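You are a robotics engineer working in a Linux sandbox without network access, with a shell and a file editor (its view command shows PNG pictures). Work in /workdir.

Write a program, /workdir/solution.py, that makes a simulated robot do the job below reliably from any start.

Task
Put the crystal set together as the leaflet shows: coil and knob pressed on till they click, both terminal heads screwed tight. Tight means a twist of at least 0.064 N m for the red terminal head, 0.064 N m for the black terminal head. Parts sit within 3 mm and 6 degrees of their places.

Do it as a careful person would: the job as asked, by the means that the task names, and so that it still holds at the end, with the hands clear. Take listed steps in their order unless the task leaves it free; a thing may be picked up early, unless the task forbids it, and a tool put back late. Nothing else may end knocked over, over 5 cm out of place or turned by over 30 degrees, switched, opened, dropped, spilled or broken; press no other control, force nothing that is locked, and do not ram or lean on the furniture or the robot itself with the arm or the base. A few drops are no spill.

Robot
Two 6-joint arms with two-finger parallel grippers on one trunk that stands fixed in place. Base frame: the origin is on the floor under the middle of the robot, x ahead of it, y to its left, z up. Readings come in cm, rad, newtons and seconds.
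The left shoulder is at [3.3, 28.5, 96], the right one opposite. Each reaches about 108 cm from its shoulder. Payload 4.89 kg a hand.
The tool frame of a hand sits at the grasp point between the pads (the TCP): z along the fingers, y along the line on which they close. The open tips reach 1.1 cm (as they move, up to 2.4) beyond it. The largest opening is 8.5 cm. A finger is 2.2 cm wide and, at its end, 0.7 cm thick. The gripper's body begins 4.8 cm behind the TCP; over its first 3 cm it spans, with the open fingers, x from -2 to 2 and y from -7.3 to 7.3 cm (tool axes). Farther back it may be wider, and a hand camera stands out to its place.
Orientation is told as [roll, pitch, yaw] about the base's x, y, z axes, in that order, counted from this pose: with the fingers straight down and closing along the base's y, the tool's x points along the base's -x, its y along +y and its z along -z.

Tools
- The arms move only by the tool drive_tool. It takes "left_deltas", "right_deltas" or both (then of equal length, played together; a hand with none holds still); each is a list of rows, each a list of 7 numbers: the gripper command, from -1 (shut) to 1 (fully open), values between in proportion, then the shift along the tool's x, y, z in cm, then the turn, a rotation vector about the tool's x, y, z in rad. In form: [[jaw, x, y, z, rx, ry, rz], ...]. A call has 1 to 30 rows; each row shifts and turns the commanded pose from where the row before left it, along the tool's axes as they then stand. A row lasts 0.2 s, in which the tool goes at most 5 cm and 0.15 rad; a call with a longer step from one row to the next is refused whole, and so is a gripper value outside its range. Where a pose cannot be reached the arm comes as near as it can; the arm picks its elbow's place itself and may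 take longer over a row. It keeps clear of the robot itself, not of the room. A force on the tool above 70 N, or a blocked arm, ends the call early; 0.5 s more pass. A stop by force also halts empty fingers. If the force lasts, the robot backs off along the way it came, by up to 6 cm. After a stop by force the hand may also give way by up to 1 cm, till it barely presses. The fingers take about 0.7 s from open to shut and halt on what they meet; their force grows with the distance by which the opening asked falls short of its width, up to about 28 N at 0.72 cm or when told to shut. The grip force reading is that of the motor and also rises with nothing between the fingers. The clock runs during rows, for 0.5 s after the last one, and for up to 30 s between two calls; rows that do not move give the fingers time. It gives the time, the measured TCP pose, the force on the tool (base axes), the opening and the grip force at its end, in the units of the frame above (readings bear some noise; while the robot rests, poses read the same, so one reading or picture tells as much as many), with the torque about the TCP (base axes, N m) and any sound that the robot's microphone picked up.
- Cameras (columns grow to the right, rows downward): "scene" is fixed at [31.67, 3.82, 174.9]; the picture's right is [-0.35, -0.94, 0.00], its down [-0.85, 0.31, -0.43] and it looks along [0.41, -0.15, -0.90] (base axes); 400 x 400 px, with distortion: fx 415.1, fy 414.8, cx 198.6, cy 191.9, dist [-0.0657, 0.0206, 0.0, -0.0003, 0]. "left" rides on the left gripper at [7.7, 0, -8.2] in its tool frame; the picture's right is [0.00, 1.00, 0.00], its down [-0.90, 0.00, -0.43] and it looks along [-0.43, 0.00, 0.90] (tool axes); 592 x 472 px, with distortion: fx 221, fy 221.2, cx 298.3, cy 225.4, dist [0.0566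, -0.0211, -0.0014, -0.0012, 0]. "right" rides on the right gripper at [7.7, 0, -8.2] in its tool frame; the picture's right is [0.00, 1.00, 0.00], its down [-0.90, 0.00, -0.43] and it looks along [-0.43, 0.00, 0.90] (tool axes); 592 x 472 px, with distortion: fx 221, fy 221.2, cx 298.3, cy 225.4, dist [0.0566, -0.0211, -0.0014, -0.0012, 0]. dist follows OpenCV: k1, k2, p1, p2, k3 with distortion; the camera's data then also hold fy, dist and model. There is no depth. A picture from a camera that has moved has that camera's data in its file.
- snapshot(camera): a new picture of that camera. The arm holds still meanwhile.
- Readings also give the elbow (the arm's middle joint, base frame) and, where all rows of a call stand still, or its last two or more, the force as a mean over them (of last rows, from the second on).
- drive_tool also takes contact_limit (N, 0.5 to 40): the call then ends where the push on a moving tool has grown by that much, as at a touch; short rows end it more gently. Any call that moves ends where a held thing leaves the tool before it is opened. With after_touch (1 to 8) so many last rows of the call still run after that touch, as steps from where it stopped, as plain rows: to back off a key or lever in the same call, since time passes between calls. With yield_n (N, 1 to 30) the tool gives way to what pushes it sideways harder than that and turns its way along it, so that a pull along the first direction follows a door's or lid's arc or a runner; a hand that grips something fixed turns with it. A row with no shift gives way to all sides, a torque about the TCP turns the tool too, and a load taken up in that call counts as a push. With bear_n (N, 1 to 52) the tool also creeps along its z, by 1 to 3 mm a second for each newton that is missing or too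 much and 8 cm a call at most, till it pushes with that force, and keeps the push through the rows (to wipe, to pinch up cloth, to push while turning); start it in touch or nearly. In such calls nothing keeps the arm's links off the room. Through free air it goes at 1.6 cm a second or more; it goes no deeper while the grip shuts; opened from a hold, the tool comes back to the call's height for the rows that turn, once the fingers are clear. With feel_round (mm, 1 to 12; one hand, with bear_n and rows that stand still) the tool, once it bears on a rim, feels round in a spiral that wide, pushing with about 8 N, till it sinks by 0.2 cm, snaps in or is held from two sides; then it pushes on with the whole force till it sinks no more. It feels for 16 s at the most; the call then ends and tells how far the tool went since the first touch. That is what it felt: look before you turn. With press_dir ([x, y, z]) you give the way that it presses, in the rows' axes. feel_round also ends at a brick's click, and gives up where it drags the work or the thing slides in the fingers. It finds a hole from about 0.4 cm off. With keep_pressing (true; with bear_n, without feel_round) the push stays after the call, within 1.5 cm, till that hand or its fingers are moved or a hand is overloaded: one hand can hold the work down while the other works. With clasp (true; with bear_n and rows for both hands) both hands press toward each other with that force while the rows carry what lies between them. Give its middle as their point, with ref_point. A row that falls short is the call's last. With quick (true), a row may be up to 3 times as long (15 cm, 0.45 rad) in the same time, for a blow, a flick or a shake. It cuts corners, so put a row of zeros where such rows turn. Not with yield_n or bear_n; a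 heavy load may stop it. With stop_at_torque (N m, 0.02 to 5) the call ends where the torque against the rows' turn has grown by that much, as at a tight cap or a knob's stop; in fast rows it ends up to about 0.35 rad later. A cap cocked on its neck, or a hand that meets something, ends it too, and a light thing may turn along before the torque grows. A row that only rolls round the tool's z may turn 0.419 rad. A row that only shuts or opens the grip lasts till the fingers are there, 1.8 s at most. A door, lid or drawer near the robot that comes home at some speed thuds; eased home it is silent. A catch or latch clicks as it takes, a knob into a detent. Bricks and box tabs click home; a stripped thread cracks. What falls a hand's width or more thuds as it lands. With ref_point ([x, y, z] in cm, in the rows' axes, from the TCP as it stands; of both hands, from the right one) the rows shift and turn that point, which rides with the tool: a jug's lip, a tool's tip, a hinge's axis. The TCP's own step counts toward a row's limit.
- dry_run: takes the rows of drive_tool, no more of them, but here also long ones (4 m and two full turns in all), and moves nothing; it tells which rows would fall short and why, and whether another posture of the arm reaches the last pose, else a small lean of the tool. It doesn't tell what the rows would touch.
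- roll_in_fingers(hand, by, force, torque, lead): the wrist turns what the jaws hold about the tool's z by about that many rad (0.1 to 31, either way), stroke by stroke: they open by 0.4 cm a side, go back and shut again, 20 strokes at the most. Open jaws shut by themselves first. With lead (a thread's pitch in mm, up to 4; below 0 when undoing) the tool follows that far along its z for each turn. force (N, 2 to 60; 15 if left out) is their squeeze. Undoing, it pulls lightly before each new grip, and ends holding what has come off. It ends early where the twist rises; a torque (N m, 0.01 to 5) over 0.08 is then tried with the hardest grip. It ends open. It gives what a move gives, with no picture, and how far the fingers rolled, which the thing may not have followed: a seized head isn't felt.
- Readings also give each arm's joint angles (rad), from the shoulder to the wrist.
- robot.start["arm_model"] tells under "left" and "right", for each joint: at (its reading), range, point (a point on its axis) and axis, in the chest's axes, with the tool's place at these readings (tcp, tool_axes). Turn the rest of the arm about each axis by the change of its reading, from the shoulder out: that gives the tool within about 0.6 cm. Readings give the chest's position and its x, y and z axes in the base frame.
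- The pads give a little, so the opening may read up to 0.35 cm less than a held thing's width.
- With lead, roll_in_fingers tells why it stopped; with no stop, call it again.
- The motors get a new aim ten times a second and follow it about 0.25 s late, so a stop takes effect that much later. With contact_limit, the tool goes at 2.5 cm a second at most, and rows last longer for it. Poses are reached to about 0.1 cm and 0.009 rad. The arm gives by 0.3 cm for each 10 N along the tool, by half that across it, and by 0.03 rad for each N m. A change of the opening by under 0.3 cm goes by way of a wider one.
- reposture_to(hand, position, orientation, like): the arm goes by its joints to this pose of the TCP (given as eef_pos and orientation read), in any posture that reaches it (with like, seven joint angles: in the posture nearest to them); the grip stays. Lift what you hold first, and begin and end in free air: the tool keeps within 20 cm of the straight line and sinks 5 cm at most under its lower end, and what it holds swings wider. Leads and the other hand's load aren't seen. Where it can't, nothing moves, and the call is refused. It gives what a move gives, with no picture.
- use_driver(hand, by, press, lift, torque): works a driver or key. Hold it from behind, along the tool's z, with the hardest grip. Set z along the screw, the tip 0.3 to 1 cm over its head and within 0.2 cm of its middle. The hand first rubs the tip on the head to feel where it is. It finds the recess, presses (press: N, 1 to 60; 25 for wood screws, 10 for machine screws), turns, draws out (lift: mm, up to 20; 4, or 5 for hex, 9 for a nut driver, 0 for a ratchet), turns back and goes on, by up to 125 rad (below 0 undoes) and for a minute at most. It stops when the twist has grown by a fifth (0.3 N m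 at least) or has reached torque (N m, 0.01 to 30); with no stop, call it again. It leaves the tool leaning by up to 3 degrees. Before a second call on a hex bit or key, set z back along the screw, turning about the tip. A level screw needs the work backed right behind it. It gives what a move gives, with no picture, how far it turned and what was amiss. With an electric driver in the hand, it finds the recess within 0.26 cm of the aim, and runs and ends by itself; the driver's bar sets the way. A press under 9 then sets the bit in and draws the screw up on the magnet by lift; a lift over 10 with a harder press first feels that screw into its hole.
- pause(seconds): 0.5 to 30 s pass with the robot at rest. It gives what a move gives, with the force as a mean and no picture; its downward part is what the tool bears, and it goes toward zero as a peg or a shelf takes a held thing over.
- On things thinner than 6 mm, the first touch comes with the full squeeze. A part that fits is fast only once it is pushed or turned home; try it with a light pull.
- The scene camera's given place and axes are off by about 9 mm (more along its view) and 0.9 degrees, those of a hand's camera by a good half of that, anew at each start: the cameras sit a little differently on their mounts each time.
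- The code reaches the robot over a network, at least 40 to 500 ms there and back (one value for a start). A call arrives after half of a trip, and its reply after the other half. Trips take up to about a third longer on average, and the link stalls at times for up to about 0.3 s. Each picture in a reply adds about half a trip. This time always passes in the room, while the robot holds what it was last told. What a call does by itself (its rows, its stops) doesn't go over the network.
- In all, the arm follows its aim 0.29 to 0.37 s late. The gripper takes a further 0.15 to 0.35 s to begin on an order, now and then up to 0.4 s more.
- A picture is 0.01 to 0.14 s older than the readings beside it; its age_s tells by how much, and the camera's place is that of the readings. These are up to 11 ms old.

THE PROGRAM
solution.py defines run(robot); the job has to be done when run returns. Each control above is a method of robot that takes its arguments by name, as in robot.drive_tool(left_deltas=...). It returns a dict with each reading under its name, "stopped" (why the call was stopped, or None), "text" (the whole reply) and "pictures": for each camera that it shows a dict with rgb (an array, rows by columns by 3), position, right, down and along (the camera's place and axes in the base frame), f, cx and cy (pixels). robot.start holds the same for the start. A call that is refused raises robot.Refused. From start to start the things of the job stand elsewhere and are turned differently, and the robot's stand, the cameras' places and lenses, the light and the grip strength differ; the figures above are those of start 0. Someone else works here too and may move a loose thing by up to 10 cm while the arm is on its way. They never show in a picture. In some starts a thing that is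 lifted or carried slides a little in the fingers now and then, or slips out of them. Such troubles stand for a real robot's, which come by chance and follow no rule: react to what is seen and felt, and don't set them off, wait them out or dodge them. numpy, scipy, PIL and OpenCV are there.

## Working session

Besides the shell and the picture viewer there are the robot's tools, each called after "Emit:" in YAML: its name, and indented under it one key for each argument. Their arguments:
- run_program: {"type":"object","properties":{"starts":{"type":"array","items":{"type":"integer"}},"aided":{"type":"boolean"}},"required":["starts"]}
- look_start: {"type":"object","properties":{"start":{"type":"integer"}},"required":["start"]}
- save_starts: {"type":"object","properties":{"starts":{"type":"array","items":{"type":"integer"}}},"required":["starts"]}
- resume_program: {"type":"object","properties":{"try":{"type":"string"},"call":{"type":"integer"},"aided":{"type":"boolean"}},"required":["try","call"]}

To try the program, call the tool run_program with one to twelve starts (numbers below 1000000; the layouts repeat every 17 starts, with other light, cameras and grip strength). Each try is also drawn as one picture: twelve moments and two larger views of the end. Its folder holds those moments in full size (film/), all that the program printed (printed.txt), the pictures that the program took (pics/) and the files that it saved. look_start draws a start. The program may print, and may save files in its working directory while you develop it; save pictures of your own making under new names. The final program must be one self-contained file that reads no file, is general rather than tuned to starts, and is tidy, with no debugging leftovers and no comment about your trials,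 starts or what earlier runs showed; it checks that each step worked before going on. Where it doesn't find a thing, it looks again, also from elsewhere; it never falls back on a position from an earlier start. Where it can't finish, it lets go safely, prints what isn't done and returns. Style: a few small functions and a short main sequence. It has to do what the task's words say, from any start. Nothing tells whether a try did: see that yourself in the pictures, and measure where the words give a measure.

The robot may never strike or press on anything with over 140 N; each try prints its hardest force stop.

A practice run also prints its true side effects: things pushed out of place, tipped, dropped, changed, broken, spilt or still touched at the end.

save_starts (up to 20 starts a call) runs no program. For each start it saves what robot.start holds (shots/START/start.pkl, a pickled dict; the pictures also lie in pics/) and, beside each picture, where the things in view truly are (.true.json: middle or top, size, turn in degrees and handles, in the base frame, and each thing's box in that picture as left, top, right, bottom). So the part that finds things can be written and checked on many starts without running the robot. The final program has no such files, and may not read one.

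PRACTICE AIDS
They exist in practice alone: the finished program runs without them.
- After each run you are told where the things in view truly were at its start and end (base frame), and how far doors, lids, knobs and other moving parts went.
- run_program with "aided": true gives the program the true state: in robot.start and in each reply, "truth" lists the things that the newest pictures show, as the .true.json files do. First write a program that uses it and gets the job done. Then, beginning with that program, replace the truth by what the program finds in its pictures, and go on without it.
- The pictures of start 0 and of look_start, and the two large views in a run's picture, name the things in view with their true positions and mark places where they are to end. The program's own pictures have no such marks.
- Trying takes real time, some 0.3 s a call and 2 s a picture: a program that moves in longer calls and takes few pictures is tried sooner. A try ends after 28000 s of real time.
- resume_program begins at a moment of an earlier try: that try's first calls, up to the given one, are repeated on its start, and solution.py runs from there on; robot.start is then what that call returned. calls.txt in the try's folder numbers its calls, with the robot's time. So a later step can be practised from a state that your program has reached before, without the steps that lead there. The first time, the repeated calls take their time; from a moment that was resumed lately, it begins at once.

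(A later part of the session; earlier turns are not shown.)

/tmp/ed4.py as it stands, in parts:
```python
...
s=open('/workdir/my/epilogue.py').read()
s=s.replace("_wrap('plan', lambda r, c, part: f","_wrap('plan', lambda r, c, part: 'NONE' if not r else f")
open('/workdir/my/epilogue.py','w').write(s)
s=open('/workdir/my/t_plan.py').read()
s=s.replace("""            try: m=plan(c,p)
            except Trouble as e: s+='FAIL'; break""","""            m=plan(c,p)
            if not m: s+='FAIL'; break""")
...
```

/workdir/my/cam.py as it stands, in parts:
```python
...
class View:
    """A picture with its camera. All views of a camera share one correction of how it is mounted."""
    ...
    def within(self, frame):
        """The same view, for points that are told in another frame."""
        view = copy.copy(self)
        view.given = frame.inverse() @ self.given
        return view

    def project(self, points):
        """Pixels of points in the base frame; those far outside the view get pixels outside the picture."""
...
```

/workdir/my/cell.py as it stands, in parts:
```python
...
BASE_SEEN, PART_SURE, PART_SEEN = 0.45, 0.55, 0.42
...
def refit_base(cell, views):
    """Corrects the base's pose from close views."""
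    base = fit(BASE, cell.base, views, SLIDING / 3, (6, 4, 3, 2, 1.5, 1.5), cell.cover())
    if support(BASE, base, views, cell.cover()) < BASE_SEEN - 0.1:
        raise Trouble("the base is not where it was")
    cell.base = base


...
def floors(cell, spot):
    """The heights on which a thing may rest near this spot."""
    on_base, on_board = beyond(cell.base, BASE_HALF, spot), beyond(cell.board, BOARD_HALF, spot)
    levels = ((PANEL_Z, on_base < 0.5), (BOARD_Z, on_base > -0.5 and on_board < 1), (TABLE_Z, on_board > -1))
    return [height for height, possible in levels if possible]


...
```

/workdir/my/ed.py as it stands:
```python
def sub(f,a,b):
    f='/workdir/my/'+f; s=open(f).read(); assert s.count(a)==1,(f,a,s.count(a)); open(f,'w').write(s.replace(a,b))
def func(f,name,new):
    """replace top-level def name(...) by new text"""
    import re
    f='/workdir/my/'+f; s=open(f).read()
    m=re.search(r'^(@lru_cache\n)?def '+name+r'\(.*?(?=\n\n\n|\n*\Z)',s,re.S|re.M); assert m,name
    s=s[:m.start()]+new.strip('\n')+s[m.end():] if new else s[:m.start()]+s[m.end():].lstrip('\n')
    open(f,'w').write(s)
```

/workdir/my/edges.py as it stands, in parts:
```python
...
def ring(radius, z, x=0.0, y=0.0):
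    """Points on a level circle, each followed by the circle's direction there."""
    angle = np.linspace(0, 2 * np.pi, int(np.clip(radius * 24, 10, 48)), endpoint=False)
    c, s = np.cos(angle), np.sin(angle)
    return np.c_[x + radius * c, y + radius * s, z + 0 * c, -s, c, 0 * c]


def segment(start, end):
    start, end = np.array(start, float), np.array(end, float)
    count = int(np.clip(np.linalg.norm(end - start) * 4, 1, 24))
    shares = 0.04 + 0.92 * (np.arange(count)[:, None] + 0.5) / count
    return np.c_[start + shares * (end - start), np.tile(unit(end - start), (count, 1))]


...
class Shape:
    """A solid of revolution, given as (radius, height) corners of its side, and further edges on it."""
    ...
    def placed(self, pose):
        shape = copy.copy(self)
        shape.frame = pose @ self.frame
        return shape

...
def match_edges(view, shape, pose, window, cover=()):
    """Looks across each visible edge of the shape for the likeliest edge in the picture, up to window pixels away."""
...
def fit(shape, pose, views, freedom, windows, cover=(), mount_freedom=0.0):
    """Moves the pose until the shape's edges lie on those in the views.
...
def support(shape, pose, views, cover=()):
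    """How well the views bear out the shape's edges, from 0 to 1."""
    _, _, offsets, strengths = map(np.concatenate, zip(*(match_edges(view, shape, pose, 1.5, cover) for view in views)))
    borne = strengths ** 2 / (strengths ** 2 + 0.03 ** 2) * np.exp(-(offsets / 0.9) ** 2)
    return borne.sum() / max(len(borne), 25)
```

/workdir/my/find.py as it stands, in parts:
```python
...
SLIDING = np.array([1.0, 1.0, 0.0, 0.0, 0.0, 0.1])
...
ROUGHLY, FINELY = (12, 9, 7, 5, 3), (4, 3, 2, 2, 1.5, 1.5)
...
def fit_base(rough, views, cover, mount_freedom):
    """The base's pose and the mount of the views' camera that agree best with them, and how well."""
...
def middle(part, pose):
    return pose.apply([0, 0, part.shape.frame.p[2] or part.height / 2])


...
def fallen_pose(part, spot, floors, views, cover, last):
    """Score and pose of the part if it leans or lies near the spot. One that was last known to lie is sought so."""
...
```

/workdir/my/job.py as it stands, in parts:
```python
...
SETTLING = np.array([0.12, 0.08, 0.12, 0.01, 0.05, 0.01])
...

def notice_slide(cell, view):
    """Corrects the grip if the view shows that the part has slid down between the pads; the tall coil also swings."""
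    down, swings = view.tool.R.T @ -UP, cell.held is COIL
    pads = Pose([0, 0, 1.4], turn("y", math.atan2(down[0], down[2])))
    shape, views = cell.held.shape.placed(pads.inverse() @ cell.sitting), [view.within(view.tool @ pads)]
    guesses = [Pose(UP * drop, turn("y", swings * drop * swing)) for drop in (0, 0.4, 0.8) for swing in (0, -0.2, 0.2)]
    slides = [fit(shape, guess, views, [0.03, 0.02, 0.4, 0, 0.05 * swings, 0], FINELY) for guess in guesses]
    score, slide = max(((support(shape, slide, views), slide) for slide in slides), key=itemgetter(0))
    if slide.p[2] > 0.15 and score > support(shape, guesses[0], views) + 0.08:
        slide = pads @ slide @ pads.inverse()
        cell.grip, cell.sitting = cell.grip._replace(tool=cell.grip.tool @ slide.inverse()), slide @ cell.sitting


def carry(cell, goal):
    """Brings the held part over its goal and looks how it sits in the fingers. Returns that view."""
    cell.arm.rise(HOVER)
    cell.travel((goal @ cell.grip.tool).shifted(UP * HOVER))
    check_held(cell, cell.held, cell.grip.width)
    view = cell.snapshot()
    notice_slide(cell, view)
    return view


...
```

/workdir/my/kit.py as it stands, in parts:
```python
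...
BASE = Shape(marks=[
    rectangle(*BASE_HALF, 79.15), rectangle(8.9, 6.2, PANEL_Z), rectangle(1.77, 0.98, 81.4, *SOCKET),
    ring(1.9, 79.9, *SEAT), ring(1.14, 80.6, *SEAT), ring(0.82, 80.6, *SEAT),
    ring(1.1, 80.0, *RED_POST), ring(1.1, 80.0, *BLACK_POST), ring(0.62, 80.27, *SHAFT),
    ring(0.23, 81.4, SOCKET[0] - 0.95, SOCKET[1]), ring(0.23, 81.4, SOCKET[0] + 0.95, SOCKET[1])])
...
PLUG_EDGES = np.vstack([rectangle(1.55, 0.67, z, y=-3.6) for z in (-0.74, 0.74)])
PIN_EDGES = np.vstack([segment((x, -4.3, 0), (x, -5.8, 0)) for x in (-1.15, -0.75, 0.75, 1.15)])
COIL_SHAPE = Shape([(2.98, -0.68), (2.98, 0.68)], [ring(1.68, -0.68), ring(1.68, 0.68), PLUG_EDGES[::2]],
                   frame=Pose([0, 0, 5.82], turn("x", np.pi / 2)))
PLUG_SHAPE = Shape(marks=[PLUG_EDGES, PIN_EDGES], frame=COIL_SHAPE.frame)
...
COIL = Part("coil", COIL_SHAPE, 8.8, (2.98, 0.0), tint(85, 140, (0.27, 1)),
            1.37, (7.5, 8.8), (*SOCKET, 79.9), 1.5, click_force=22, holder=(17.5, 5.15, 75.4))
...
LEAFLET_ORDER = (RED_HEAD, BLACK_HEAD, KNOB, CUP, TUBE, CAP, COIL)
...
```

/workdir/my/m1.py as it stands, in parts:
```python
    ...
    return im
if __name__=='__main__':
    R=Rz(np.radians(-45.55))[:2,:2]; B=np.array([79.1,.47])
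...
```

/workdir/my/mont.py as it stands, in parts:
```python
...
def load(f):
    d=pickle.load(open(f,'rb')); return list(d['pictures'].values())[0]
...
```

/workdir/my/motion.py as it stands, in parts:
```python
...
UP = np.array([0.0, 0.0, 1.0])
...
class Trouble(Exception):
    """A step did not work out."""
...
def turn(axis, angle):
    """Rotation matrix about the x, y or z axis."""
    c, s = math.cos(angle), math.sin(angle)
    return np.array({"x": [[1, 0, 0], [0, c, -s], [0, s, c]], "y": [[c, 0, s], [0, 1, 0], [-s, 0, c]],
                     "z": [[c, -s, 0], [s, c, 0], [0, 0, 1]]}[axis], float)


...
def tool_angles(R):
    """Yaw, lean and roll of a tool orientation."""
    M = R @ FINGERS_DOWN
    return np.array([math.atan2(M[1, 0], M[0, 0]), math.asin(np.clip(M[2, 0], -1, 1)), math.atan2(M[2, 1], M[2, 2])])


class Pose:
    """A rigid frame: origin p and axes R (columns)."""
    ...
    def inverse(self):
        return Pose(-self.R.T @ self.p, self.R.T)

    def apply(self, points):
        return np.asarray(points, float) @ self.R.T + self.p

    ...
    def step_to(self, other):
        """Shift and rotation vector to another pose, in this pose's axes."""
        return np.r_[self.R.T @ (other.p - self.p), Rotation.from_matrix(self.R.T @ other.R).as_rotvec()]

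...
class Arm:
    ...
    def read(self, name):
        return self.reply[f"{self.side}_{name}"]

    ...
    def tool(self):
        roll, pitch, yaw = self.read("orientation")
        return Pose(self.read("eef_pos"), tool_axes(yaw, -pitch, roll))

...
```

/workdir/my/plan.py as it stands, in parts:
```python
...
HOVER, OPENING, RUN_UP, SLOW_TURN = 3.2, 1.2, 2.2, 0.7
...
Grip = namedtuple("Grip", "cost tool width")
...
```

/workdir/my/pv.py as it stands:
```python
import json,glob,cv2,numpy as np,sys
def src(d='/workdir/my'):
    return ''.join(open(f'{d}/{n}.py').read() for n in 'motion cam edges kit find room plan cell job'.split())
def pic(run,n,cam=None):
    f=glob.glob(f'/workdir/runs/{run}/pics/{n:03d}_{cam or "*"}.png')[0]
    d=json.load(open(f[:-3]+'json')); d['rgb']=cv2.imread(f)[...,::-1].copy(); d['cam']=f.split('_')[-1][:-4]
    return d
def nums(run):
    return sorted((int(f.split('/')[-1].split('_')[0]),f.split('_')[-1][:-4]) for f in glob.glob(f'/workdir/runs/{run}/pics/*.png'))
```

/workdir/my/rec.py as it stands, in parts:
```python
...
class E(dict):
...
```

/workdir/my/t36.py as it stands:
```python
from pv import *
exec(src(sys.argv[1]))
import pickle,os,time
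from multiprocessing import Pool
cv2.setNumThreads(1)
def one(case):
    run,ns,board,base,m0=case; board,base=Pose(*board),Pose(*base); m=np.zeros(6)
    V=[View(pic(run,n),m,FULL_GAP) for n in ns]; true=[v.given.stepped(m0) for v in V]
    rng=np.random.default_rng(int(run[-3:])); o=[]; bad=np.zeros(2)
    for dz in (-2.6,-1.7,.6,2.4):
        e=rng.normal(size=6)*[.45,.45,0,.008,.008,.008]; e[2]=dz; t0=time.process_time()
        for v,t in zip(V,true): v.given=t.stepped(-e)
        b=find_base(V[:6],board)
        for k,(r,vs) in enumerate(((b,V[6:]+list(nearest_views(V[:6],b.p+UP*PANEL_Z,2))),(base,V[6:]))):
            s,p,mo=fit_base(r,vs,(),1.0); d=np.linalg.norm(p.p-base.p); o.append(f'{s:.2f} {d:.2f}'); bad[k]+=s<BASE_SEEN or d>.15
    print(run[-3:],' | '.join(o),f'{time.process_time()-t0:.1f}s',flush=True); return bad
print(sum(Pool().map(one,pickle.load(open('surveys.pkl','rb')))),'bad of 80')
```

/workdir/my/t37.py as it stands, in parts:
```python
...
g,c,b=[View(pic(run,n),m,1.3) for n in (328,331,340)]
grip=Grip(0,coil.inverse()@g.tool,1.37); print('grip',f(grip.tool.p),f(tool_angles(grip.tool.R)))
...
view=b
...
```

```bash
cd /workdir/my; python3 - <<'E'
exec(open('/workdir/my/ed.py').read())
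func('job.py','notice_slide','''def notice_slide(cell, view):
    """Corrects the grip if the view shows that the part has slid down or along the fingers; the coil also swings."""
    part, options = cell.held, []
    swings = (0.0, -0.07, 0.07) if part is COIL else (0.0,)
    for x, _, z in (view.tool.R.T @ -UP, UP):
        pads = Pose([0, 0, 1.4], turn("y", math.atan2(x, z)))
        shape, views = part.shape.placed(pads.inverse() @ cell.sitting), [view.within(view.tool @ pads)]
        for length, swing in product(np.arange(0, min(0.6 * part.height, 2.5), 0.4), swings):
            guess = Pose(UP * length, turn("y", swing))
            slide = fit(shape, guess, views, [0.03, 0.02, 0.4, 0, 0.7 * max(swings), 0], FINELY)
            options.append((support(shape, slide, views), slide.p[2], pads @ slide @ pads.inverse()))
    score, length, slide = max(options, key=itemgetter(0))
    if length > 0.15 and score > support(part.shape, view.tool @ cell.sitting, [view]) + 0.08:
        cell.grip, cell.sitting = cell.grip._replace(tool=cell.grip.tool @ slide.inverse()), slide @ cell.sitting
''')
E
cat > t38.py <<'E'
# collects (grasp view, carry view) pairs
import pickle,glob
out=[]
for f in sorted(glob.glob('/workdir/runs/*/rec.pkl')):
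    try: R=pickle.load(open(f,'rb'))
    except Exception as e: print(f,e); continue
    n=0
    for i,(a,b) in enumerate(zip(R,R[1:])):
        if a.get('held') and a.get('held')==b.get('held') and 'grasp' in a['where'] and 'grasp' not in b['where']:
            out.append((f.split('/')[-2],i,a,b)); n+=1
    print(f.split('/')[-2],n,end='; ')
pickle.dump(out,open('/workdir/my/carries.pkl','wb'))
E
python3 t38.py; cat > t39.py <<'E'
from pv import *
exec(src())
import pickle,types
from multiprocessing import Pool
cv2.setNumThreads(1)
new=notice_slide; old_src=open('bak5/job.py').read(); exec(old_src[old_src.index('def notice_slide'):old_src.index('def carry')]); old=notice_slide
P={p.name:p for p in LEAFLET_ORDER}
def f(v,n=2): return np.round(v,n).tolist()
def V(e): return View(dict(e['pic'],rgb=cv2.imdecode(np.frombuffer(e['pic']['png'],np.uint8),1)),e['mount'].copy(),e['gap'])
def one(c):
    run,i,a,b=c; part=P[a['held']]; g,v=V(a),V(b); grip=Grip(0,Pose(*a['grip']),1)
    sit=fit(part.shape,grip.tool.inverse(),[g.within(g.tool)],SETTLING,FINELY); o=[]
    for fn in (old,new):
        cell=types.SimpleNamespace(held=part,grip=grip,sitting=sit); fn(cell,v); o.append(cell.sitting)
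    if o[0] is not sit or o[1] is not sit:
        print(run,i,part.name,'lean %.2f'%tool_angles(v.tool.R)[1],'gap',b['gap'],*[f'{f(s.p-sit.p)} {support(part.shape,v.tool@s,[v]):.2f}' for s in (sit,*o)],b['where'][:18],flush=True)
if __name__=='__main__':
    C=pickle.load(open('carries.pkl','rb')); print(len(C)); Pool().map(one,C)
E
export OMP_NUM_THREADS=1 OPENBLAS_NUM_THREADS=1; time python3 t39.py; python3 t37.py | grep slide
```

```text
015_start12 0; 015_start5 0; 015_start8 0; 016_start12 0; 016_start8 0; 017_start5 0; 017_start8 0; 018_start52 0; 018_start54 0; 018_start57 0; 018_start58 0; 018_start64 0; 019_start65 7; 019_start66 8; 019_start67 7; 019_start68 7; 019_start69 7; 019_start70 7; 019_start72 7; 019_start73 8; 019_start75 7; 019_start77 8; 019_start78 2; 019_start79 7; 026_start238 4; 028_start239 4; 028_start244 5; 028_start251 4; 029_start256 4; 029_start261 4; 029_start263 4; 111
019_start67 100 coil lean 0.40 gap 1.39 [0.0, 0.0, 0.0] 0.51 [0.15, -0.01, 0.16] 0.71 [0.13, -0.01, 0.18] 0.72 snapshot<carry<ins
019_start68 82 coil lean 0.40 gap 1.41 [0.0, 0.0, 0.0] 0.60 [-0.45, -0.0, 0.46] 0.71 [-0.39, -0.0, 0.43] 0.71 snapshot<carry<ins
019_start77 71 coil lean 0.40 gap 1.37 [0.0, 0.0, 0.0] 0.62 [-0.41, 0.0, 0.47] 0.81 [-0.34, 0.0, 0.42] 0.82 snapshot<carry<ins
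019_start79 35 knob lean 0.40 gap 2.98 [0.0, 0.0, 0.0] 0.14 [0.08, -0.01, 0.2] 0.55 [0.08, -0.01, 0.2] 0.55 snapshot<carry<ins
019_start79 56 whisker cap lean 0.20 gap 1.35 [0.0, 0.0, 0.0] 0.14 [0.05, -0.0, 0.27] 0.52 [-0.01, -0.0, 0.55] 0.57 snapshot<carry<ins
019_start77 45 crystal cup lean -0.95 gap 1.36 [0.0, 0.0, 0.0] 0.23 [-0.59, -0.0, 0.42] 0.47 [-0.59, -0.0, 0.42] 0.47 snapshot<carry<set
019_start79 76 coil lean 0.40 gap 1.4 [0.0, 0.0, 0.0] 0.55 [-0.32, -0.0, 0.58] 0.76 [-0.27, -0.0, 0.56] 0.76 snapshot<carry<ins
026_start238 68 coil lean -0.69 gap 1.53 [0.0, 0.0, 0.0] 0.05 [-0.09, 0.0, -0.06] 0.18 [-1.51, 0.0, 1.83] 0.33 carry<set_down<mov
029_start256 155 coil lean -0.95 gap 1.51 [0.0, 0.0, 0.0] 0.23 [0.08, -0.0, 0.03] 0.36 [0.0, 0.0, 0.0] 0.23 carry<set_down<mov
029_start261 58 whisker cap lean 0.40 gap 1.38 [0.0, 0.0, 0.0] 0.28 [0.15, -0.0, 0.36] 0.48 [0.15, -0.0, 0.36] 0.48 carry<insert<move_
029_start261 161 coil lean -0.95 gap 5.99 [0.0, 0.0, 0.0] 0.50 [-0.15, -0.0, 0.07] 0.64 [-0.16, -0.0, 0.07] 0.64 carry<insert<move_
029_start263 124 coil lean -0.70 gap 1.49 [0.0, 0.0, 0.0] 0.11 [-0.63, -0.0, 0.72] 0.32 [-0.76, -0.0, 0.89] 0.33 carry<set_down<mov
slide [0.21, -0.01, -1.75, -0.0, 0.07, -0.0]
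slide [0.21, -0.01, -1.75, -0.0, 0.07, -0.0]
real	0m10.934s
user	0m19.646s
sys	0m0.204s
```

```bash
cd /workdir/my; cat > t40.py <<'E'
from t39 import *
C=[c for c in pickle.load(open('carries.pkl','rb')) if c[2]['held']=='coil' and c[2]['gap']<1.45]
edge=Shape(marks=[segment((x,-4.27,-.6),(x,-4.27,.6)) for x in (-1.55,1.55)],frame=COIL_SHAPE.frame)
for run,i,a,b in C:
    g=V(a); grip=Pose(*a['grip']); p=g.tool@grip.inverse()
    pts,gr,off,st=match_edges(g,edge,p,4,[(COIL_SHAPE,p)])
    print(run,i,'lean %.2f'%tool_angles(g.tool.R)[1],f(off),f(st),f((gr@(p@COIL_SHAPE.frame).R)[:1],1),f((p@COIL_SHAPE.frame).inverse().apply(pts)[:1,0]))
E
python3 t40.py
```

```text
019_start66 72 lean 0.41 [0.6, 0.58, 0.51, 0.47] [0.5299999713897705, 0.5199999809265137, 0.550000011920929, 0.699999988079071] [[13.3, 10.0, 0.0]] [-1.55]
019_start67 100 lean 0.40 [1.53, 1.52, 1.56, 1.64] [0.33000001311302185, 0.3700000047683716, 0.4000000059604645, 0.47999998927116394] [[12.6, 9.9, 0.0]] [-1.55]
019_start68 82 lean 0.41 [0.31, 0.19, 0.35, 0.35] [0.44999998807907104, 0.4300000071525574, 0.5099999904632568, 0.5099999904632568] [[12.7, 9.7, 0.0]] [-1.55]
019_start69 64 lean -0.61 [] [] [] []
019_start70 64 lean 0.20 [0.14, 0.15, 0.2, 0.25] [0.8600000143051147, 0.8500000238418579, 0.8999999761581421, 1.0299999713897705] [[12.6, 7.2, 0.0]] [-1.55]
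019_start72 74 lean 0.20 [0.96, 0.85, 0.77, 0.73] [0.550000011920929, 0.5799999833106995, 0.6000000238418579, 0.6700000166893005] [[12.4, 6.7, 0.0]] [-1.55]
019_start75 77 lean -0.80 [] [] [] []
019_start77 71 lean 0.41 [1.37, 1.38, 1.42, 1.49] [0.5, 0.44999998807907104, 0.5199999809265137, 0.6200000047683716] [[11.5, 9.2, 0.0]] [-1.55]
019_start79 76 lean 0.40 [0.75, 0.8, 0.84, 0.94] [0.4099999964237213, 0.4000000059604645, 0.5299999713897705, 0.5400000214576721] [[12.5, 9.0, 0.0]] [-1.55]
```

```bash
cd /workdir/my; cat > t41.py <<'E'
from t39 import *
import collections
if len(sys.argv)>1: COIL_SHAPE.sharp=np.vstack([COIL_SHAPE.sharp]+int(sys.argv[1])*[segment((x,-4.23,-.65),(x,-4.23,.65)) for x in (-1.52,1.52)])
def syn(c):
    run,i,a,b=c; part=P[a['held']]; g,v=V(a),V(b); grip=Grip(0,Pose(*a['grip']),1); rng=np.random.default_rng(i)
    sit=fit(part.shape,grip.tool.inverse(),[g.within(g.tool)],SETTLING,FINELY); out=[]
    cell=types.SimpleNamespace(held=part,grip=grip,sitting=sit); new(cell,v)
    if cell.sitting is not sit or (v.tool@sit).tilt>.1: v=g
    if (v.tool@sit).tilt>.1: return []
    for way,L in product((v.tool.R.T@-UP,UP),(.4,.9,1.7)):
        if L>.6*part.height: continue
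        pads=Pose([0,0,1.4],turn('y',math.atan2(way[0],way[2]))); s=pads@Pose(UP*L,turn('y',(part is COIL)*rng.uniform(-.07,.07)))@pads.inverse(); e=[]
        for fn in (old,new):
            cell=types.SimpleNamespace(held=part,grip=grip,sitting=s.inverse()@sit); fn(cell,v); d=v.tool.R@(cell.sitting.p-sit.p); e+=[np.hypot(*d[:2]),abs(d[2])]
        out.append((part.name+(' wide' if a['gap']>5 else ''),L,e))
    return out
C=[c for c in pickle.load(open('carries.pkl','rb')) if len(sys.argv)==1 or c[2]['held']=='coil']; D=collections.defaultdict(list)
for o in Pool().map(syn,C):
    for n,L,e in o: D[n,L].append(e)
for k in sorted(D): print(k,len(D[k]),'mean',f(np.mean(D[k],0)),'max',f(np.max(D[k],0)))
E
export OMP_NUM_THREADS=1 OPENBLAS_NUM_THREADS=1; python3 t41.py; for k in 1 2; do echo; python3 t41.py $k; done
```

```text
('black terminal head', 0.4) 26 mean [0.05, 0.07, 0.04, 0.06] max [0.26, 0.23, 0.17, 0.23]
('black terminal head', 0.9) 26 mean [0.1, 0.11, 0.05, 0.07] max [0.58, 0.3, 0.44, 0.26]
('coil', 0.4) 18 mean [0.3, 0.07, 0.23, 0.08] max [0.77, 0.26, 0.7, 0.36]
('coil', 0.9) 18 mean [0.47, 0.26, 0.14, 0.05] max [1.41, 0.81, 0.44, 0.27]
('coil', 1.7) 18 mean [0.39, 1.03, 0.23, 0.04] max [1.25, 1.72, 0.7, 0.27]
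('coil wide', 0.4) 14 mean [0.14, 0.08, 0.11, 0.06] max [0.28, 0.33, 0.24, 0.33]
('coil wide', 0.9) 14 mean [0.36, 0.12, 0.19, 0.07] max [1.5, 0.3, 1.05, 0.38]
('coil wide', 1.7) 14 mean [0.58, 0.99, 0.09, 0.04] max [1.49, 1.72, 0.27, 0.21]
('crystal cup', 0.4) 28 mean [0.02, 0.09, 0.04, 0.1] max [0.21, 0.4, 0.33, 0.4]
('crystal cup', 0.9) 28 mean [0.05, 0.12, 0.05, 0.11] max [0.46, 0.55, 0.46, 0.47]
('glass tube', 0.4) 34 mean [0.03, 0.03, 0.01, 0.01] max [0.15, 0.12, 0.09, 0.1]
('glass tube', 0.9) 34 mean [0.07, 0.06, 0.01, 0.01] max [0.35, 0.31, 0.18, 0.17]
('glass tube', 1.7) 34 mean [0.14, 1.28, 0.0, 0.01] max [0.66, 1.7, 0.02, 0.03]
('knob', 0.4) 32 mean [0.03, 0.04, 0.02, 0.03] max [0.21, 0.37, 0.21, 0.37]
('knob', 0.9) 32 mean [0.07, 0.09, 0.01, 0.04] max [0.46, 0.9, 0.02, 0.9]
('red terminal head', 0.4) 24 mean [0.04, 0.04, 0.03, 0.04] max [0.26, 0.12, 0.22, 0.13]
('red terminal head', 0.9) 24 mean [0.09, 0.07, 0.01, 0.02] max [0.58, 0.26, 0.23, 0.21]
('whisker cap', 0.4) 30 mean [0.03, 0.07, 0.03, 0.06] max [0.16, 0.24, 0.26, 0.24]
('whisker cap', 0.9) 30 mean [0.06, 0.13, 0.04, 0.09] max [0.35, 0.83, 0.26, 0.35]
('whisker cap', 1.7) 30 mean [0.12, 1.32, 0.04, 0.14] max [0.67, 1.67, 0.5, 1.66]

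('coil', 0.4) 18 mean [0.13, 0.07, 0.1, 0.06] max [0.77, 0.26, 0.7, 0.36]
('coil', 0.9) 18 mean [0.37, 0.24, 0.07, 0.04] max [1.42, 0.81, 0.27, 0.26]
('coil', 1.7) 18 mean [0.62, 1.01, 0.09, 0.03] max [1.34, 1.72, 0.61, 0.2]
('coil wide', 0.4) 14 mean [0.12, 0.08, 0.09, 0.06] max [0.26, 0.33, 0.25, 0.33]
('coil wide', 0.9) 14 mean [0.19, 0.15, 0.2, 0.07] max [0.51, 0.29, 1.05, 0.37]
('coil wide', 1.7) 14 mean [0.57, 0.98, 0.11, 0.04] max [1.5, 1.7, 0.27, 0.21]

('coil', 0.4) 18 mean [0.11, 0.07, 0.09, 0.06] max [0.77, 0.26, 0.7, 0.36]
('coil', 0.9) 18 mean [0.28, 0.24, 0.07, 0.04] max [1.08, 0.81, 0.26, 0.26]
('coil', 1.7) 18 mean [0.57, 0.98, 0.08, 0.02] max [1.35, 1.69, 0.61, 0.12]
('coil wide', 0.4) 14 mean [0.11, 0.08, 0.11, 0.06] max [0.26, 0.33, 0.38, 0.33]
('coil wide', 0.9) 14 mean [0.29, 0.17, 0.21, 0.09] max [1.08, 0.44, 1.05, 0.37]
('coil wide', 1.7) 14 mean [0.61, 0.95, 0.09, 0.04] max [1.5, 1.7, 0.26, 0.2]
```

```bash
cd /workdir/my; diff <(cat bak5/{motion,cam,edges,kit,find,room,plan,cell,job}.py) <(cat {motion,cam,edges,kit,find,room,plan,cell,job}.py) | grep -c '^[<>]'; python3 - <<'E'
exec(open('/workdir/my/ed.py').read())
sub('kit.py','''COIL_SHAPE = Shape([(2.98, -0.68), (2.98, 0.68)], [ring(1.68, -0.68), ring(1.68, 0.68), PLUG_EDGES[::2]],
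''','''PLUG_CORNERS = np.vstack([segment((x, -4.23, -0.65), (x, -4.23, 0.65)) for x in (-1.52, 1.52)])
COIL_SHAPE = Shape([(2.98, -0.68), (2.98, 0.68)], [ring(1.68, -0.68), ring(1.68, 0.68), PLUG_EDGES[::2], PLUG_CORNERS],
''')
E
ls -t t2[4-9].py t3[0-2].py | head; head -20 t29.py t30.py | cut -c1-200; cat > t42.py <<'E'
from t39 import *
def stats(c):
    run,i,a,b=c; part=P[a['held']]; v=V(b)
    if 'ins' not in b['where']: return
    base=Pose(*b['base']); cover=[(P[n].shape,Pose(*q)) for n,q in b['places'].items()]+[(part.shape,v.tool@Pose(*b['grip']).inverse())]
    return (*rate(base,v,cover),run,part.name)
def rate(base,v,cover):
    n=len(match_edges(v,BASE,base,1.5,cover)[0]); p=fit(BASE,base,[v],SLIDING/3,(6,4,3,2,1.5,1.5),cover)
    return n,f(support(BASE,base,[v],cover)),f(support(BASE,p,[v],cover)),f(base.step_to(p)[[0,1,5]],3),f(tool_angles(v.tool.R)[1])
o=[s for s in map(stats,pickle.load(open('carries.pkl','rb'))) if s]
print(len(o),len(BASE.sharp))
for s in sorted(o)[:8]: print(s)
print()
for s in sorted(o,key=itemgetter(2))[:8]: print(s)
run='030_start347'; _,ns,board,base,m=[c for c in pickle.load(open('surveys.pkl','rb')) if c[0]==run][0]
print([(n,c) for n,c in nums(run) if n in (395,407,412,416,456,476)])
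m=np.zeros(6); base=Pose(*base)
vs=[View(pic(run,n),m,2.5) for n in (392,395,397,399,401)]; s,base,mo=fit_base(base,vs,(),1.0); m[:]=mo; print(s,f(m,3))
cover=[(p.shape,base@Pose(p.home)) for p in LEAFLET_ORDER[:-1]]+[(COIL_SHAPE,base@Pose(COIL.home+UP*HOVER))]; ims=[]
for n in (416,476):
    v=View(pic(run,n),m,1.37); print(rate(base,v,cover))
    im=cv2.resize(pic(run,n)['rgb'][150:420,180:450,::-1],None,fx=3,fy=3,interpolation=cv2.INTER_CUBIC)
    for x,y in (v.project(match_edges(v,BASE,base,1.5,cover)[0])+.5-[180,150])*3: cv2.circle(im,(int(x),int(y)),1,(0,255,255),-1)
    ims.append(im)
cv2.imwrite('v.png',np.hstack(ims))
E
python3 t42.py
```

```text
49
t32.py
t31.py
t30.py
t29.py
t28.py
t26.py
t25.py
t24.py
==> t29.py <==
exec(open('/workdir/my/rec.py').read())
import glob,types,collections
S=[]  # kind, pose, views
for c in pickle.load(open('/workdir/my/cups.pkl','rb')):
    V=[E(e)['view'] for e in c['G']]; foot=min((74,75.1,79.7),key=lambda z:abs(z-c['foot']))
    s,p=standing_pose(CUP,[Pose([*c['mid'][:2],foot])],V,[]); S.append(('up' if c['tilt']==0 else 'upturned',p,V))
    if len(S)%20==0: pass
def feats(p,V):
    out=[]
    for r,z in ((0.51,1.8),(0.57,2.0)):
        for vlo in (0,0.2,0.25,0.3):
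            out.append(1-mean_over(V,p.apply(ring(r,z)[:,:3]),lambda c:~tint(0,360,(0,.35),(vlo,1))(c)).mean())
    return out
F=collections.defaultdict(list)
for k,p,V in S: F[k].append(feats(p,V))
S=None
for f in sorted(glob.glob('/workdir/my/fcases/*')):
    c=pickle.load(open(f,'rb'))
    if c['part']!=CUP.name or c['t']['tilt']>170: continue
    G=[E(e) for e in c['G']]; V=[e['view'] for e in G]; PL=G[-1]['PL']; cell=types.SimpleNamespace(base=G[-1]['B'],board=Pose(*G[-1]['board'])); spot=middle(CUP,PL[CUP])

==> t30.py <==
exec(open('/workdir/my/rec.py').read())
import glob,types,collections
out=[]
for d in sorted(glob.glob('/workdir/runs/01[89]*')+glob.glob('/workdir/runs/02[02]*')):
    run=d.split('/')[-1]; R=load(run); snaps=[]; k=0; seen=0
    for l in open(d+'/log.txt'):
        m=re.search(r' snap (\d+) ',l)
        if m: snaps.append(int(m[1]))
        if '>> fallen_pose' in l: k=5
        if '>> examine' in l or 'TROUBLE in examine' in l:
            n=k or 2; k=0; G=[R[i] for i in snaps[-n:]]; B=G[-1]['B']; T={}
            for e in G: T.update(e['T'])
            p=CUP; home=B@Pose(p.home); mid=middle(p,home); t=T.get(p.name)
            if (seen>=2 and n==2) or seen>=4 or CUP not in G[-1]['PL'] or not t or np.linalg.norm((mid-t['centre'])[:2])<5: continue
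            V=[e['view'] for e in G]
            if np.linalg.norm(V[0].camera.p+19*unit(V[0].tool.R@np.array([-.3,0,1]))-mid)>8.5: continue
            seen+=1; out.append(dict(run=run,G=[dict(e) for e in G]))
pickle.dump(out,open('/workdir/my/empty.pkl','wb')); print(len(out))
100 411
(27, 0.26, 0.92, [-0.121, -0.0, -0.0], -0.79, '019_start75', 'coil')
(90, 0.75, 0.74, [0.012, 0.012, -0.0], -0.19, '019_start70', 'black terminal head')
(95, 0.38, 0.72, [0.03, 0.08, 0.005], 0.01, '019_start79', 'black terminal head')
(103, 0.28, 0.72, [0.045, 0.189, 0.001], 0.0, '019_start66', 'black terminal head')
(136, 0.63, 0.75, [-0.013, -0.05, -0.002], -0.0, '019_start66', 'knob')
(142, 0.78, 0.81, [-0.025, -0.018, -0.002], 0.0, '019_start75', 'crystal cup')
(152, 0.41, 0.55, [-0.067, 0.006, -0.0], 0.0, '019_start68', 'crystal cup')
(160, 0.8, 0.83, [0.0, -0.024, -0.002], -0.6, '019_start69', 'coil')

(287, 0.42, 0.45, [-0.046, -0.001, -0.004], 0.2, '019_start67', 'glass tube')
(235, 0.44, 0.47, [0.021, 0.009, -0.002], 0.2, '019_start68', 'black terminal head')
(213, 0.46, 0.47, [0.01, 0.039, 0.001], -0.95, '029_start261', 'coil')
(230, 0.47, 0.48, [0.023, 0.008, -0.001], 0.4, '019_start77', 'black terminal head')
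(406, 0.44, 0.48, [-0.064, -0.004, 0.001], 0.7, '029_start256', 'coil')
(290, 0.45, 0.49, [0.038, -0.009, -0.002], 0.2, '028_start244', 'glass tube')
(317, 0.4, 0.49, [0.067, -0.105, 0.006], 0.4, '029_start256', 'glass tube')
(292, 0.37, 0.51, [-0.008, 0.074, -0.001], 0.2, '019_start79', 'red terminal head')
[(395, 'left'), (407, 'left'), (412, 'left'), (416, 'left'), (456, 'right'), (476, 'left')]
0.5739080571994586 [0.356, 0.085, 0.103, -0.012, -0.01, -0.001]
(24, 0.31, 0.31, [-0.0, 0.0, -0.0], -0.8)
(19, 0.09, 0.68, [-0.162, -0.0, 0.001], -0.8)
```

View /workdir/my/v.png

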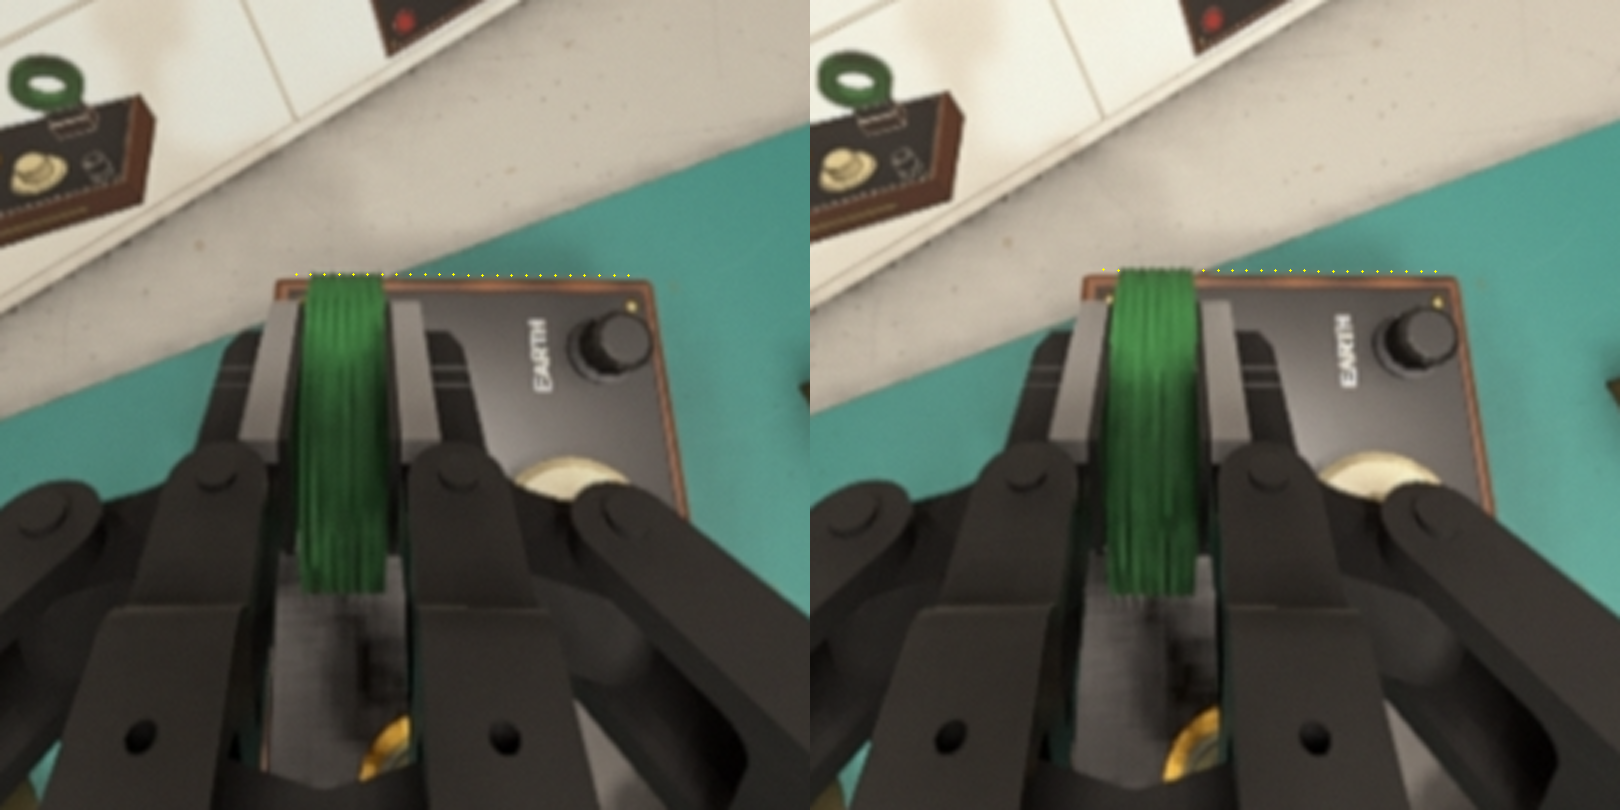

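```bash
cd /workdir/my; grep -n "coil" ../runs/019_start75/log.txt | tail -12 | cut -c1-220; grep -n ">> refit_base" ../runs/019_start75/log.txt | tail -4 | cut -c1-200; grep -n "lower<insert\|press_home" ../runs/019_start75/log.txt | tail -7 | cut -c1-260;  head -c 1500 t26.py; echo ------; head -c 1200 t21.py
```

```text
382: 681.2 >> resight (0.2s) coil 0.72 1.00
497: 821.9 >> plan (0.1s) coil left cost 3.47 grip 0.00 w 1.37 [0.00 -0.80 0.00] [0.31 0.00 8.45] goal [90.74 14.21 79.90] tilt 0.0
502: 829.8 >> standing_pose (0.8s) 0.72 coil mid [100.75 -3.81 81.22] foot z 75.40 tilt 0 yaw -45
504: 829.8 >> examine (1.5s) coil mid [100.75 -3.81 81.22] foot z 75.40 tilt 0 yaw -45 TRUE [100.8, -3.9, 79.8] yaw -45.0 tilt 0 z [75.4, 84.2] (t=829.8) home [90.74 14.21 85.72]
505: 829.8 >> plan (0.1s) coil left cost 3.47 grip 0.00 w 1.37 [0.00 -0.80 0.00] [0.31 0.00 8.45] goal [90.74 14.21 79.90] tilt 0.0
508: 836.4 >> resight (0.0s) coil 0.81 1.00
513: 841.5 >> grasp (0.3s) coil mid [100.73 -3.77 81.22] foot z 75.40 tilt 0 yaw -45
524: 863.3 >> lower (0.0s) coil off [0.04 -0.10 0.60]
527: 868.4 >> press_home (0.0s) coil clicks 1 foot 79.90
536: 879.7 >> standing_pose (0.9s) 0.75 coil mid [90.78 14.20 85.72] foot z 79.90 tilt 0 yaw 25
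538: 879.7 >> examine (1.7s) coil mid [90.78 14.20 85.72] foot z 79.90 tilt 0 yaw 25 TRUE [90.8, 14.1, 84.3] yaw 25.0 tilt 0 z [79.9, 88.7] (t=879.7) home [90.76 14.18 85.72]
551: 889.5 >> resight (0.1s) coil 0.70 0.96
481: 806.4 >> refit_base (0.1s) [88.89 9.15] 24.7 TRUE [88.9, 9.1, 78.3] yaw 25.0 tilt 0 z [75.1, 81.5] (t=806.4)
493: 821.9 >> refit_base (0.2s) [88.90 9.18] 24.7 TRUE [88.9, 9.1, 78.3] yaw 25.0 tilt 0 z [75.1, 81.5] (t=821.9)
519: 854.4 >> refit_base (0.1s) [88.79 9.12] 24.6 TRUE [88.9, 9.1, 78.3] yaw 25.0 tilt 0 z [75.1, 81.5] (t=854.4)
535: 879.7 >> refit_base (0.2s) [88.93 9.14] 24.8 TRUE [88.9, 9.1, 78.3] yaw 25.0 tilt 0 z [75.1, 81.5] (t=879.7)
520: 856.4 #379 l lower<insert<advance 3 {'contact_limit': 8.0} [90.43 14.04 90.28] [-0.00 0.80 -2.72] F [0.4 0.1 -0.4] T [0.02 0.00 -0.01] gap 1.38 24.5
521: 857.6 #380 l lower<insert<advance 2  [90.44 14.04 90.26] [-0.00 0.80 -2.72] F [-1.0 -0.8 -0.6] T [0.00 0.01 -0.03] gap 1.38 25.0
522: 860.9 #381 l lower<insert<advance 14 {'contact_limit': 6.0} [90.43 13.97 88.96] [0.00 0.80 -2.71] F [-0.3 0.5 0.0] T [-0.04 0.03 0.03] gap 1.38 24.8 stopped in row 13 (left hand): the force on the tool changed by as much as was asked; the commanded pose n
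523: 863.3 #382 l press<lower<insert 8 {'bear_n': 5.0, 'press_dir': ''} [90.42 13.96 88.95] [0.00 0.80 -2.71] F [-0.6 0.3 3.9] T [0.01 -0.01 0.06] gap 1.38 24.7
525: 866.0 #383 l press<press_home<insert 10 {'bear_n': 22.0, 'press_dir': ''} [90.40 13.98 88.33] [0.01 0.82 -2.71] F [2.7 -0.1 20.8] T [0.13 -0.20 0.01] gap 1.38 24.6 heard: snap
526: 868.4 #384 l press<press_home<insert 8 {'bear_n': 2.0, 'press_dir': ''} [90.43 14.01 88.35] [0.01 0.81 -2.71] F [3.2 -0.8 0.6] T [0.03 -0.25 0.05] gap 1.38 24.5
527: 868.4 >> press_home (0.0s) coil clicks 1 foot 79.90
exec(open('/workdir/my/rec.py').read())
import glob,types
var=sys.argv[1]
def bf(part, guesses, views, freedom, cover, w=(7,5,3), keep=4):
    def ranked(poses, windows):
        fits = [fit(part.shape, pose, views, freedom, windows, cover) for pose in poses]
        return sorted(((support(part.shape, pose, views, cover), pose) for pose in fits), key=itemgetter(0), reverse=True)
    _, best = ranked([pose for _, pose in ranked(guesses, w)[:keep]], FINELY[1:])[0]
    return ranked([best.shifted(shift) for shift in around(0.4)], FINELY)[0]
res=[]
for f in sorted(glob.glob('/workdir/my/fcases/*')):
    c=pickle.load(open(f,'rb')); p=P[c['part']]; t=c['t']
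    if p is COIL or t['tilt']>175: continue
    G=[E(e) for e in c['G']]; V=[e['view'] for e in G]
    PL=G[-1]['PL']; cell=types.SimpleNamespace(base=G[-1]['B'],board=Pose(*G[-1]['board'])); spot0=middle(p,PL[p])
    cover=[(q.shape,z) for q,z in PL.items() if q is not p]; t0=time.time(); out=[]
    for off in ([0,0,0],[0.5,0.4,0]):
        spot=spot0+off; fl=floors(cell,spot); tilts=(0.3, 0.75, 1.2, np.pi / 2) + ((2.1, 3.0) if p in BRIMMED else ())
        def gs(spot,yaws): return [resting(p, spot, floor, turn("z", yaw) @ turn("x", tilt)) for floor, tilt, yaw in product(fl, tilts, yaws)]
        if var=='a': sc,pose=bf(p,gs(spot,TURNS[::2]),V,LOOSE,cover)
        if var=='b': sc,pose=bf(p,gs(spot,TURNS[::2]),V,LOOSE,cover,(12,9,7,5,3),6)
        if var=='c':
            sc,pose=bf(p,gs(spot,TURNS[::2]),V,LOOSE,cover,(12,9,7------
exec(open('/workdir/my/rec.py').read())
import glob,types
ims=[]
for f in sorted(g for a in sys.argv[1:] for g in glob.glob('/workdir/my/fcases/*'+a+'*')):
    c=pickle.load(open(f,'rb')); G=[E(e) for e in c['G']]; p=P[c['part']]; t=c['t']; V=[e['view'] for e in G]
    PL=G[-1]['PL']; cell=types.SimpleNamespace(base=G[-1]['B'],board=Pose(*G[-1]['board'])); spot=middle(p,PL[p])
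    cover=[(q.shape,z) for q,z in PL.items() if q is not p]; t0=time.time()
    sc,pose=fallen_pose(p,spot,floors(cell,spot),V,cover,Pose([0,0,0])); t1=time.time()-t0
    s2,_=standing_pose(p,[Pose([*spot[:2],z],cell.board.R) for z in floors(cell,spot)],V,cover)
    m=pose.apply([0,0,p.height/2])
    print(f.split('/')[-1][:-4],p.name[:6],f'{t1:.0f}s fallen {sc:.2f} stand {s2:.2f} col {colour_share(p,pose,V):.2f} err',(m-t['centre']).round(1),'tilt',round(pose.tilt*57.3),t['tilt'],flush=True)
    for v in (V[0],V[2],V[4]):
        pts,_=p.shape.edges(pose.inverse().apply(v.camera.p)); ims.append(crop(v,pose.apply(pts),m,50+p.height*9,260))
save(ims,6)
```

```bash
cd /workdir/my; python3 - <<'E'
exec(open('/workdir/my/ed.py').read())
func('cell.py','refit_base','''def refit_base(cell, views):
    """Corrects the base's pose from close views, unless the hand and its load hide nearly all of it."""
    cover = cell.cover()
    if sum(len(match_edges(view, BASE, cell.base, 1.5, cover)[0]) for view in views) < 0.15 * len(BASE.sharp):
        return
    base = fit(BASE, cell.base, views, SLIDING / 3, (6, 4, 3, 2, 1.5, 1.5), cover)
    if support(BASE, base, views, cover) < BASE_SEEN - 0.1:
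        raise Trouble("the base is not where it was")
    cell.base = base
''')
E
cat > t43.py <<'E'
exec(open('/workdir/my/rec.py').read())
import glob,types
from multiprocessing import Pool
cv2.setNumThreads(1); NEW=COIL_SHAPE.sharp
def one(f):
    c=pickle.load(open(f,'rb')); p=P[c['part']]; t=c['t']
    if p is not COIL: return
    G=[E(e) for e in c['G']]; V=[e['view'] for e in G]; o=[]
    PL=G[-1]['PL']; cell=types.SimpleNamespace(base=G[-1]['B'],board=Pose(*G[-1]['board'])); spot=middle(p,PL[p])
    cover=[(q.shape,z) for q,z in PL.items() if q is not p]
    for sharp in (NEW[:-10],NEW):
        COIL_SHAPE.sharp=sharp
        sc,pose=fallen_pose(p,spot,floors(cell,spot),V,cover,PL[p])
        o.append(f"{sc:.2f} err {np.linalg.norm(pose.apply([0,0,p.height/2])-t['centre']):.1f} tilt {pose.tilt*57.3-t['tilt']:.0f}")
    print(f.split('/')[-1][:-4],' | '.join(o),flush=True)
Pool().map(one,sorted(glob.glob('/workdir/my/fcases/*')),1)
E
export OMP_NUM_THREADS=1 OPENBLAS_NUM_THREADS=1; time python3 t43.py; python3 t37.py | grep slide; python3 t39.py | grep coil
```

```text
020_start95_441 0.63 err 0.1 tilt 2 | 0.62 err 0.1 tilt 2
020_start91_421 0.65 err 0.0 tilt 1 | 0.63 err 0.1 tilt 1
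020_start95_455 0.63 err 0.1 tilt 1 | 0.62 err 0.1 tilt 1
022_start120_283 0.67 err 0.1 tilt -0 | 0.66 err 0.1 tilt -1
022_start122_281 0.75 err 0.1 tilt 0 | 0.73 err 0.1 tilt 0
022_start123_427 0.70 err 0.1 tilt 0 | 0.69 err 0.1 tilt 0
022_start123_447 0.69 err 0.1 tilt 0 | 0.66 err 0.1 tilt 0
022_start123_458 0.74 err 0.1 tilt -0 | 0.72 err 0.1 tilt 0
022_start123_479 0.78 err 0.1 tilt 0 | 0.76 err 0.1 tilt 0
022_start126_297 0.68 err 0.1 tilt -0 | 0.68 err 0.1 tilt -0
022_start126_317 0.69 err 0.1 tilt -0 | 0.68 err 0.1 tilt -0
022_start130_274 0.69 err 0.2 tilt -3 | 0.70 err 0.1 tilt -1
022_start133_270 0.72 err 0.1 tilt -0 | 0.71 err 0.1 tilt 0
022_start133_278 0.74 err 0.1 tilt 0 | 0.73 err 0.1 tilt 0
024_start221_249 0.63 err 0.1 tilt 1 | 0.62 err 0.1 tilt 1
024_start221_269 0.62 err 0.1 tilt 1 | 0.60 err 0.1 tilt 1
024_start224_159 0.65 err 0.1 tilt 0 | 0.63 err 0.1 tilt -0
024_start224_179 0.65 err 0.1 tilt 0 | 0.63 err 0.1 tilt -0
024_start227_282 0.65 err 0.1 tilt 1 | 0.64 err 0.1 tilt 1
024_start229_297 0.75 err 0.1 tilt -0 | 0.73 err 0.1 tilt -0
024_start232_247 0.72 err 0.1 tilt 0 | 0.71 err 0.1 tilt 0
024_start232_255 0.69 err 0.0 tilt -0 | 0.69 err 0.0 tilt -0
024_start235_180 0.58 err 0.1 tilt 1 | 0.59 err 0.1 tilt 1
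024_start235_200 0.60 err 0.1 tilt 1 | 0.59 err 0.1 tilt 1
slide [0.68, -0.01, -1.83, -0.0, 0.01, -0.0]
slide [0.68, -0.01, -1.83, -0.0, 0.01, -0.0]
019_start67 100 coil lean 0.40 gap 1.39 [0.0, 0.0, 0.0] 0.54 [-0.08, -0.01, 0.28] 0.71 [-0.08, -0.01, 0.28] 0.71 snapshot<carry<ins
019_start68 82 coil lean 0.40 gap 1.41 [0.0, 0.0, 0.0] 0.63 [-0.11, -0.0, 0.25] 0.71 [-0.13, -0.0, 0.41] 0.75 snapshot<carry<ins
019_start77 71 coil lean 0.40 gap 1.37 [0.0, 0.0, 0.0] 0.65 [-0.2, 0.0, 0.34] 0.81 [-0.4, 0.0, 0.79] 0.84 snapshot<carry<ins
019_start79 76 coil lean 0.40 gap 1.4 [0.0, 0.0, 0.0] 0.57 [-0.32, -0.0, 0.59] 0.78 [-0.31, -0.0, 0.58] 0.78 snapshot<carry<ins
026_start238 68 coil lean -0.69 gap 1.53 [0.0, 0.0, 0.0] 0.05 [-0.09, 0.0, -0.06] 0.18 [-1.51, 0.0, 1.83] 0.33 carry<set_down<mov
029_start256 155 coil lean -0.95 gap 1.51 [0.0, 0.0, 0.0] 0.20 [0.07, -0.0, 0.03] 0.30 [0.04, -0.0, 0.03] 0.31 carry<set_down<mov
029_start261 161 coil lean -0.95 gap 5.99 [0.0, 0.0, 0.0] 0.49 [0.0, 0.0, 0.0] 0.49 [-0.16, -0.0, 0.07] 0.63 carry<insert<move_
029_start263 124 coil lean -0.70 gap 1.49 [0.0, 0.0, 0.0] 0.16 [-0.68, -0.0, 0.78] 0.26 [0.0, 0.0, 0.0] 0.16 carry<set_down<mov
real	1m34.514s
user	3m3.373s
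sys	0m0.559s
```

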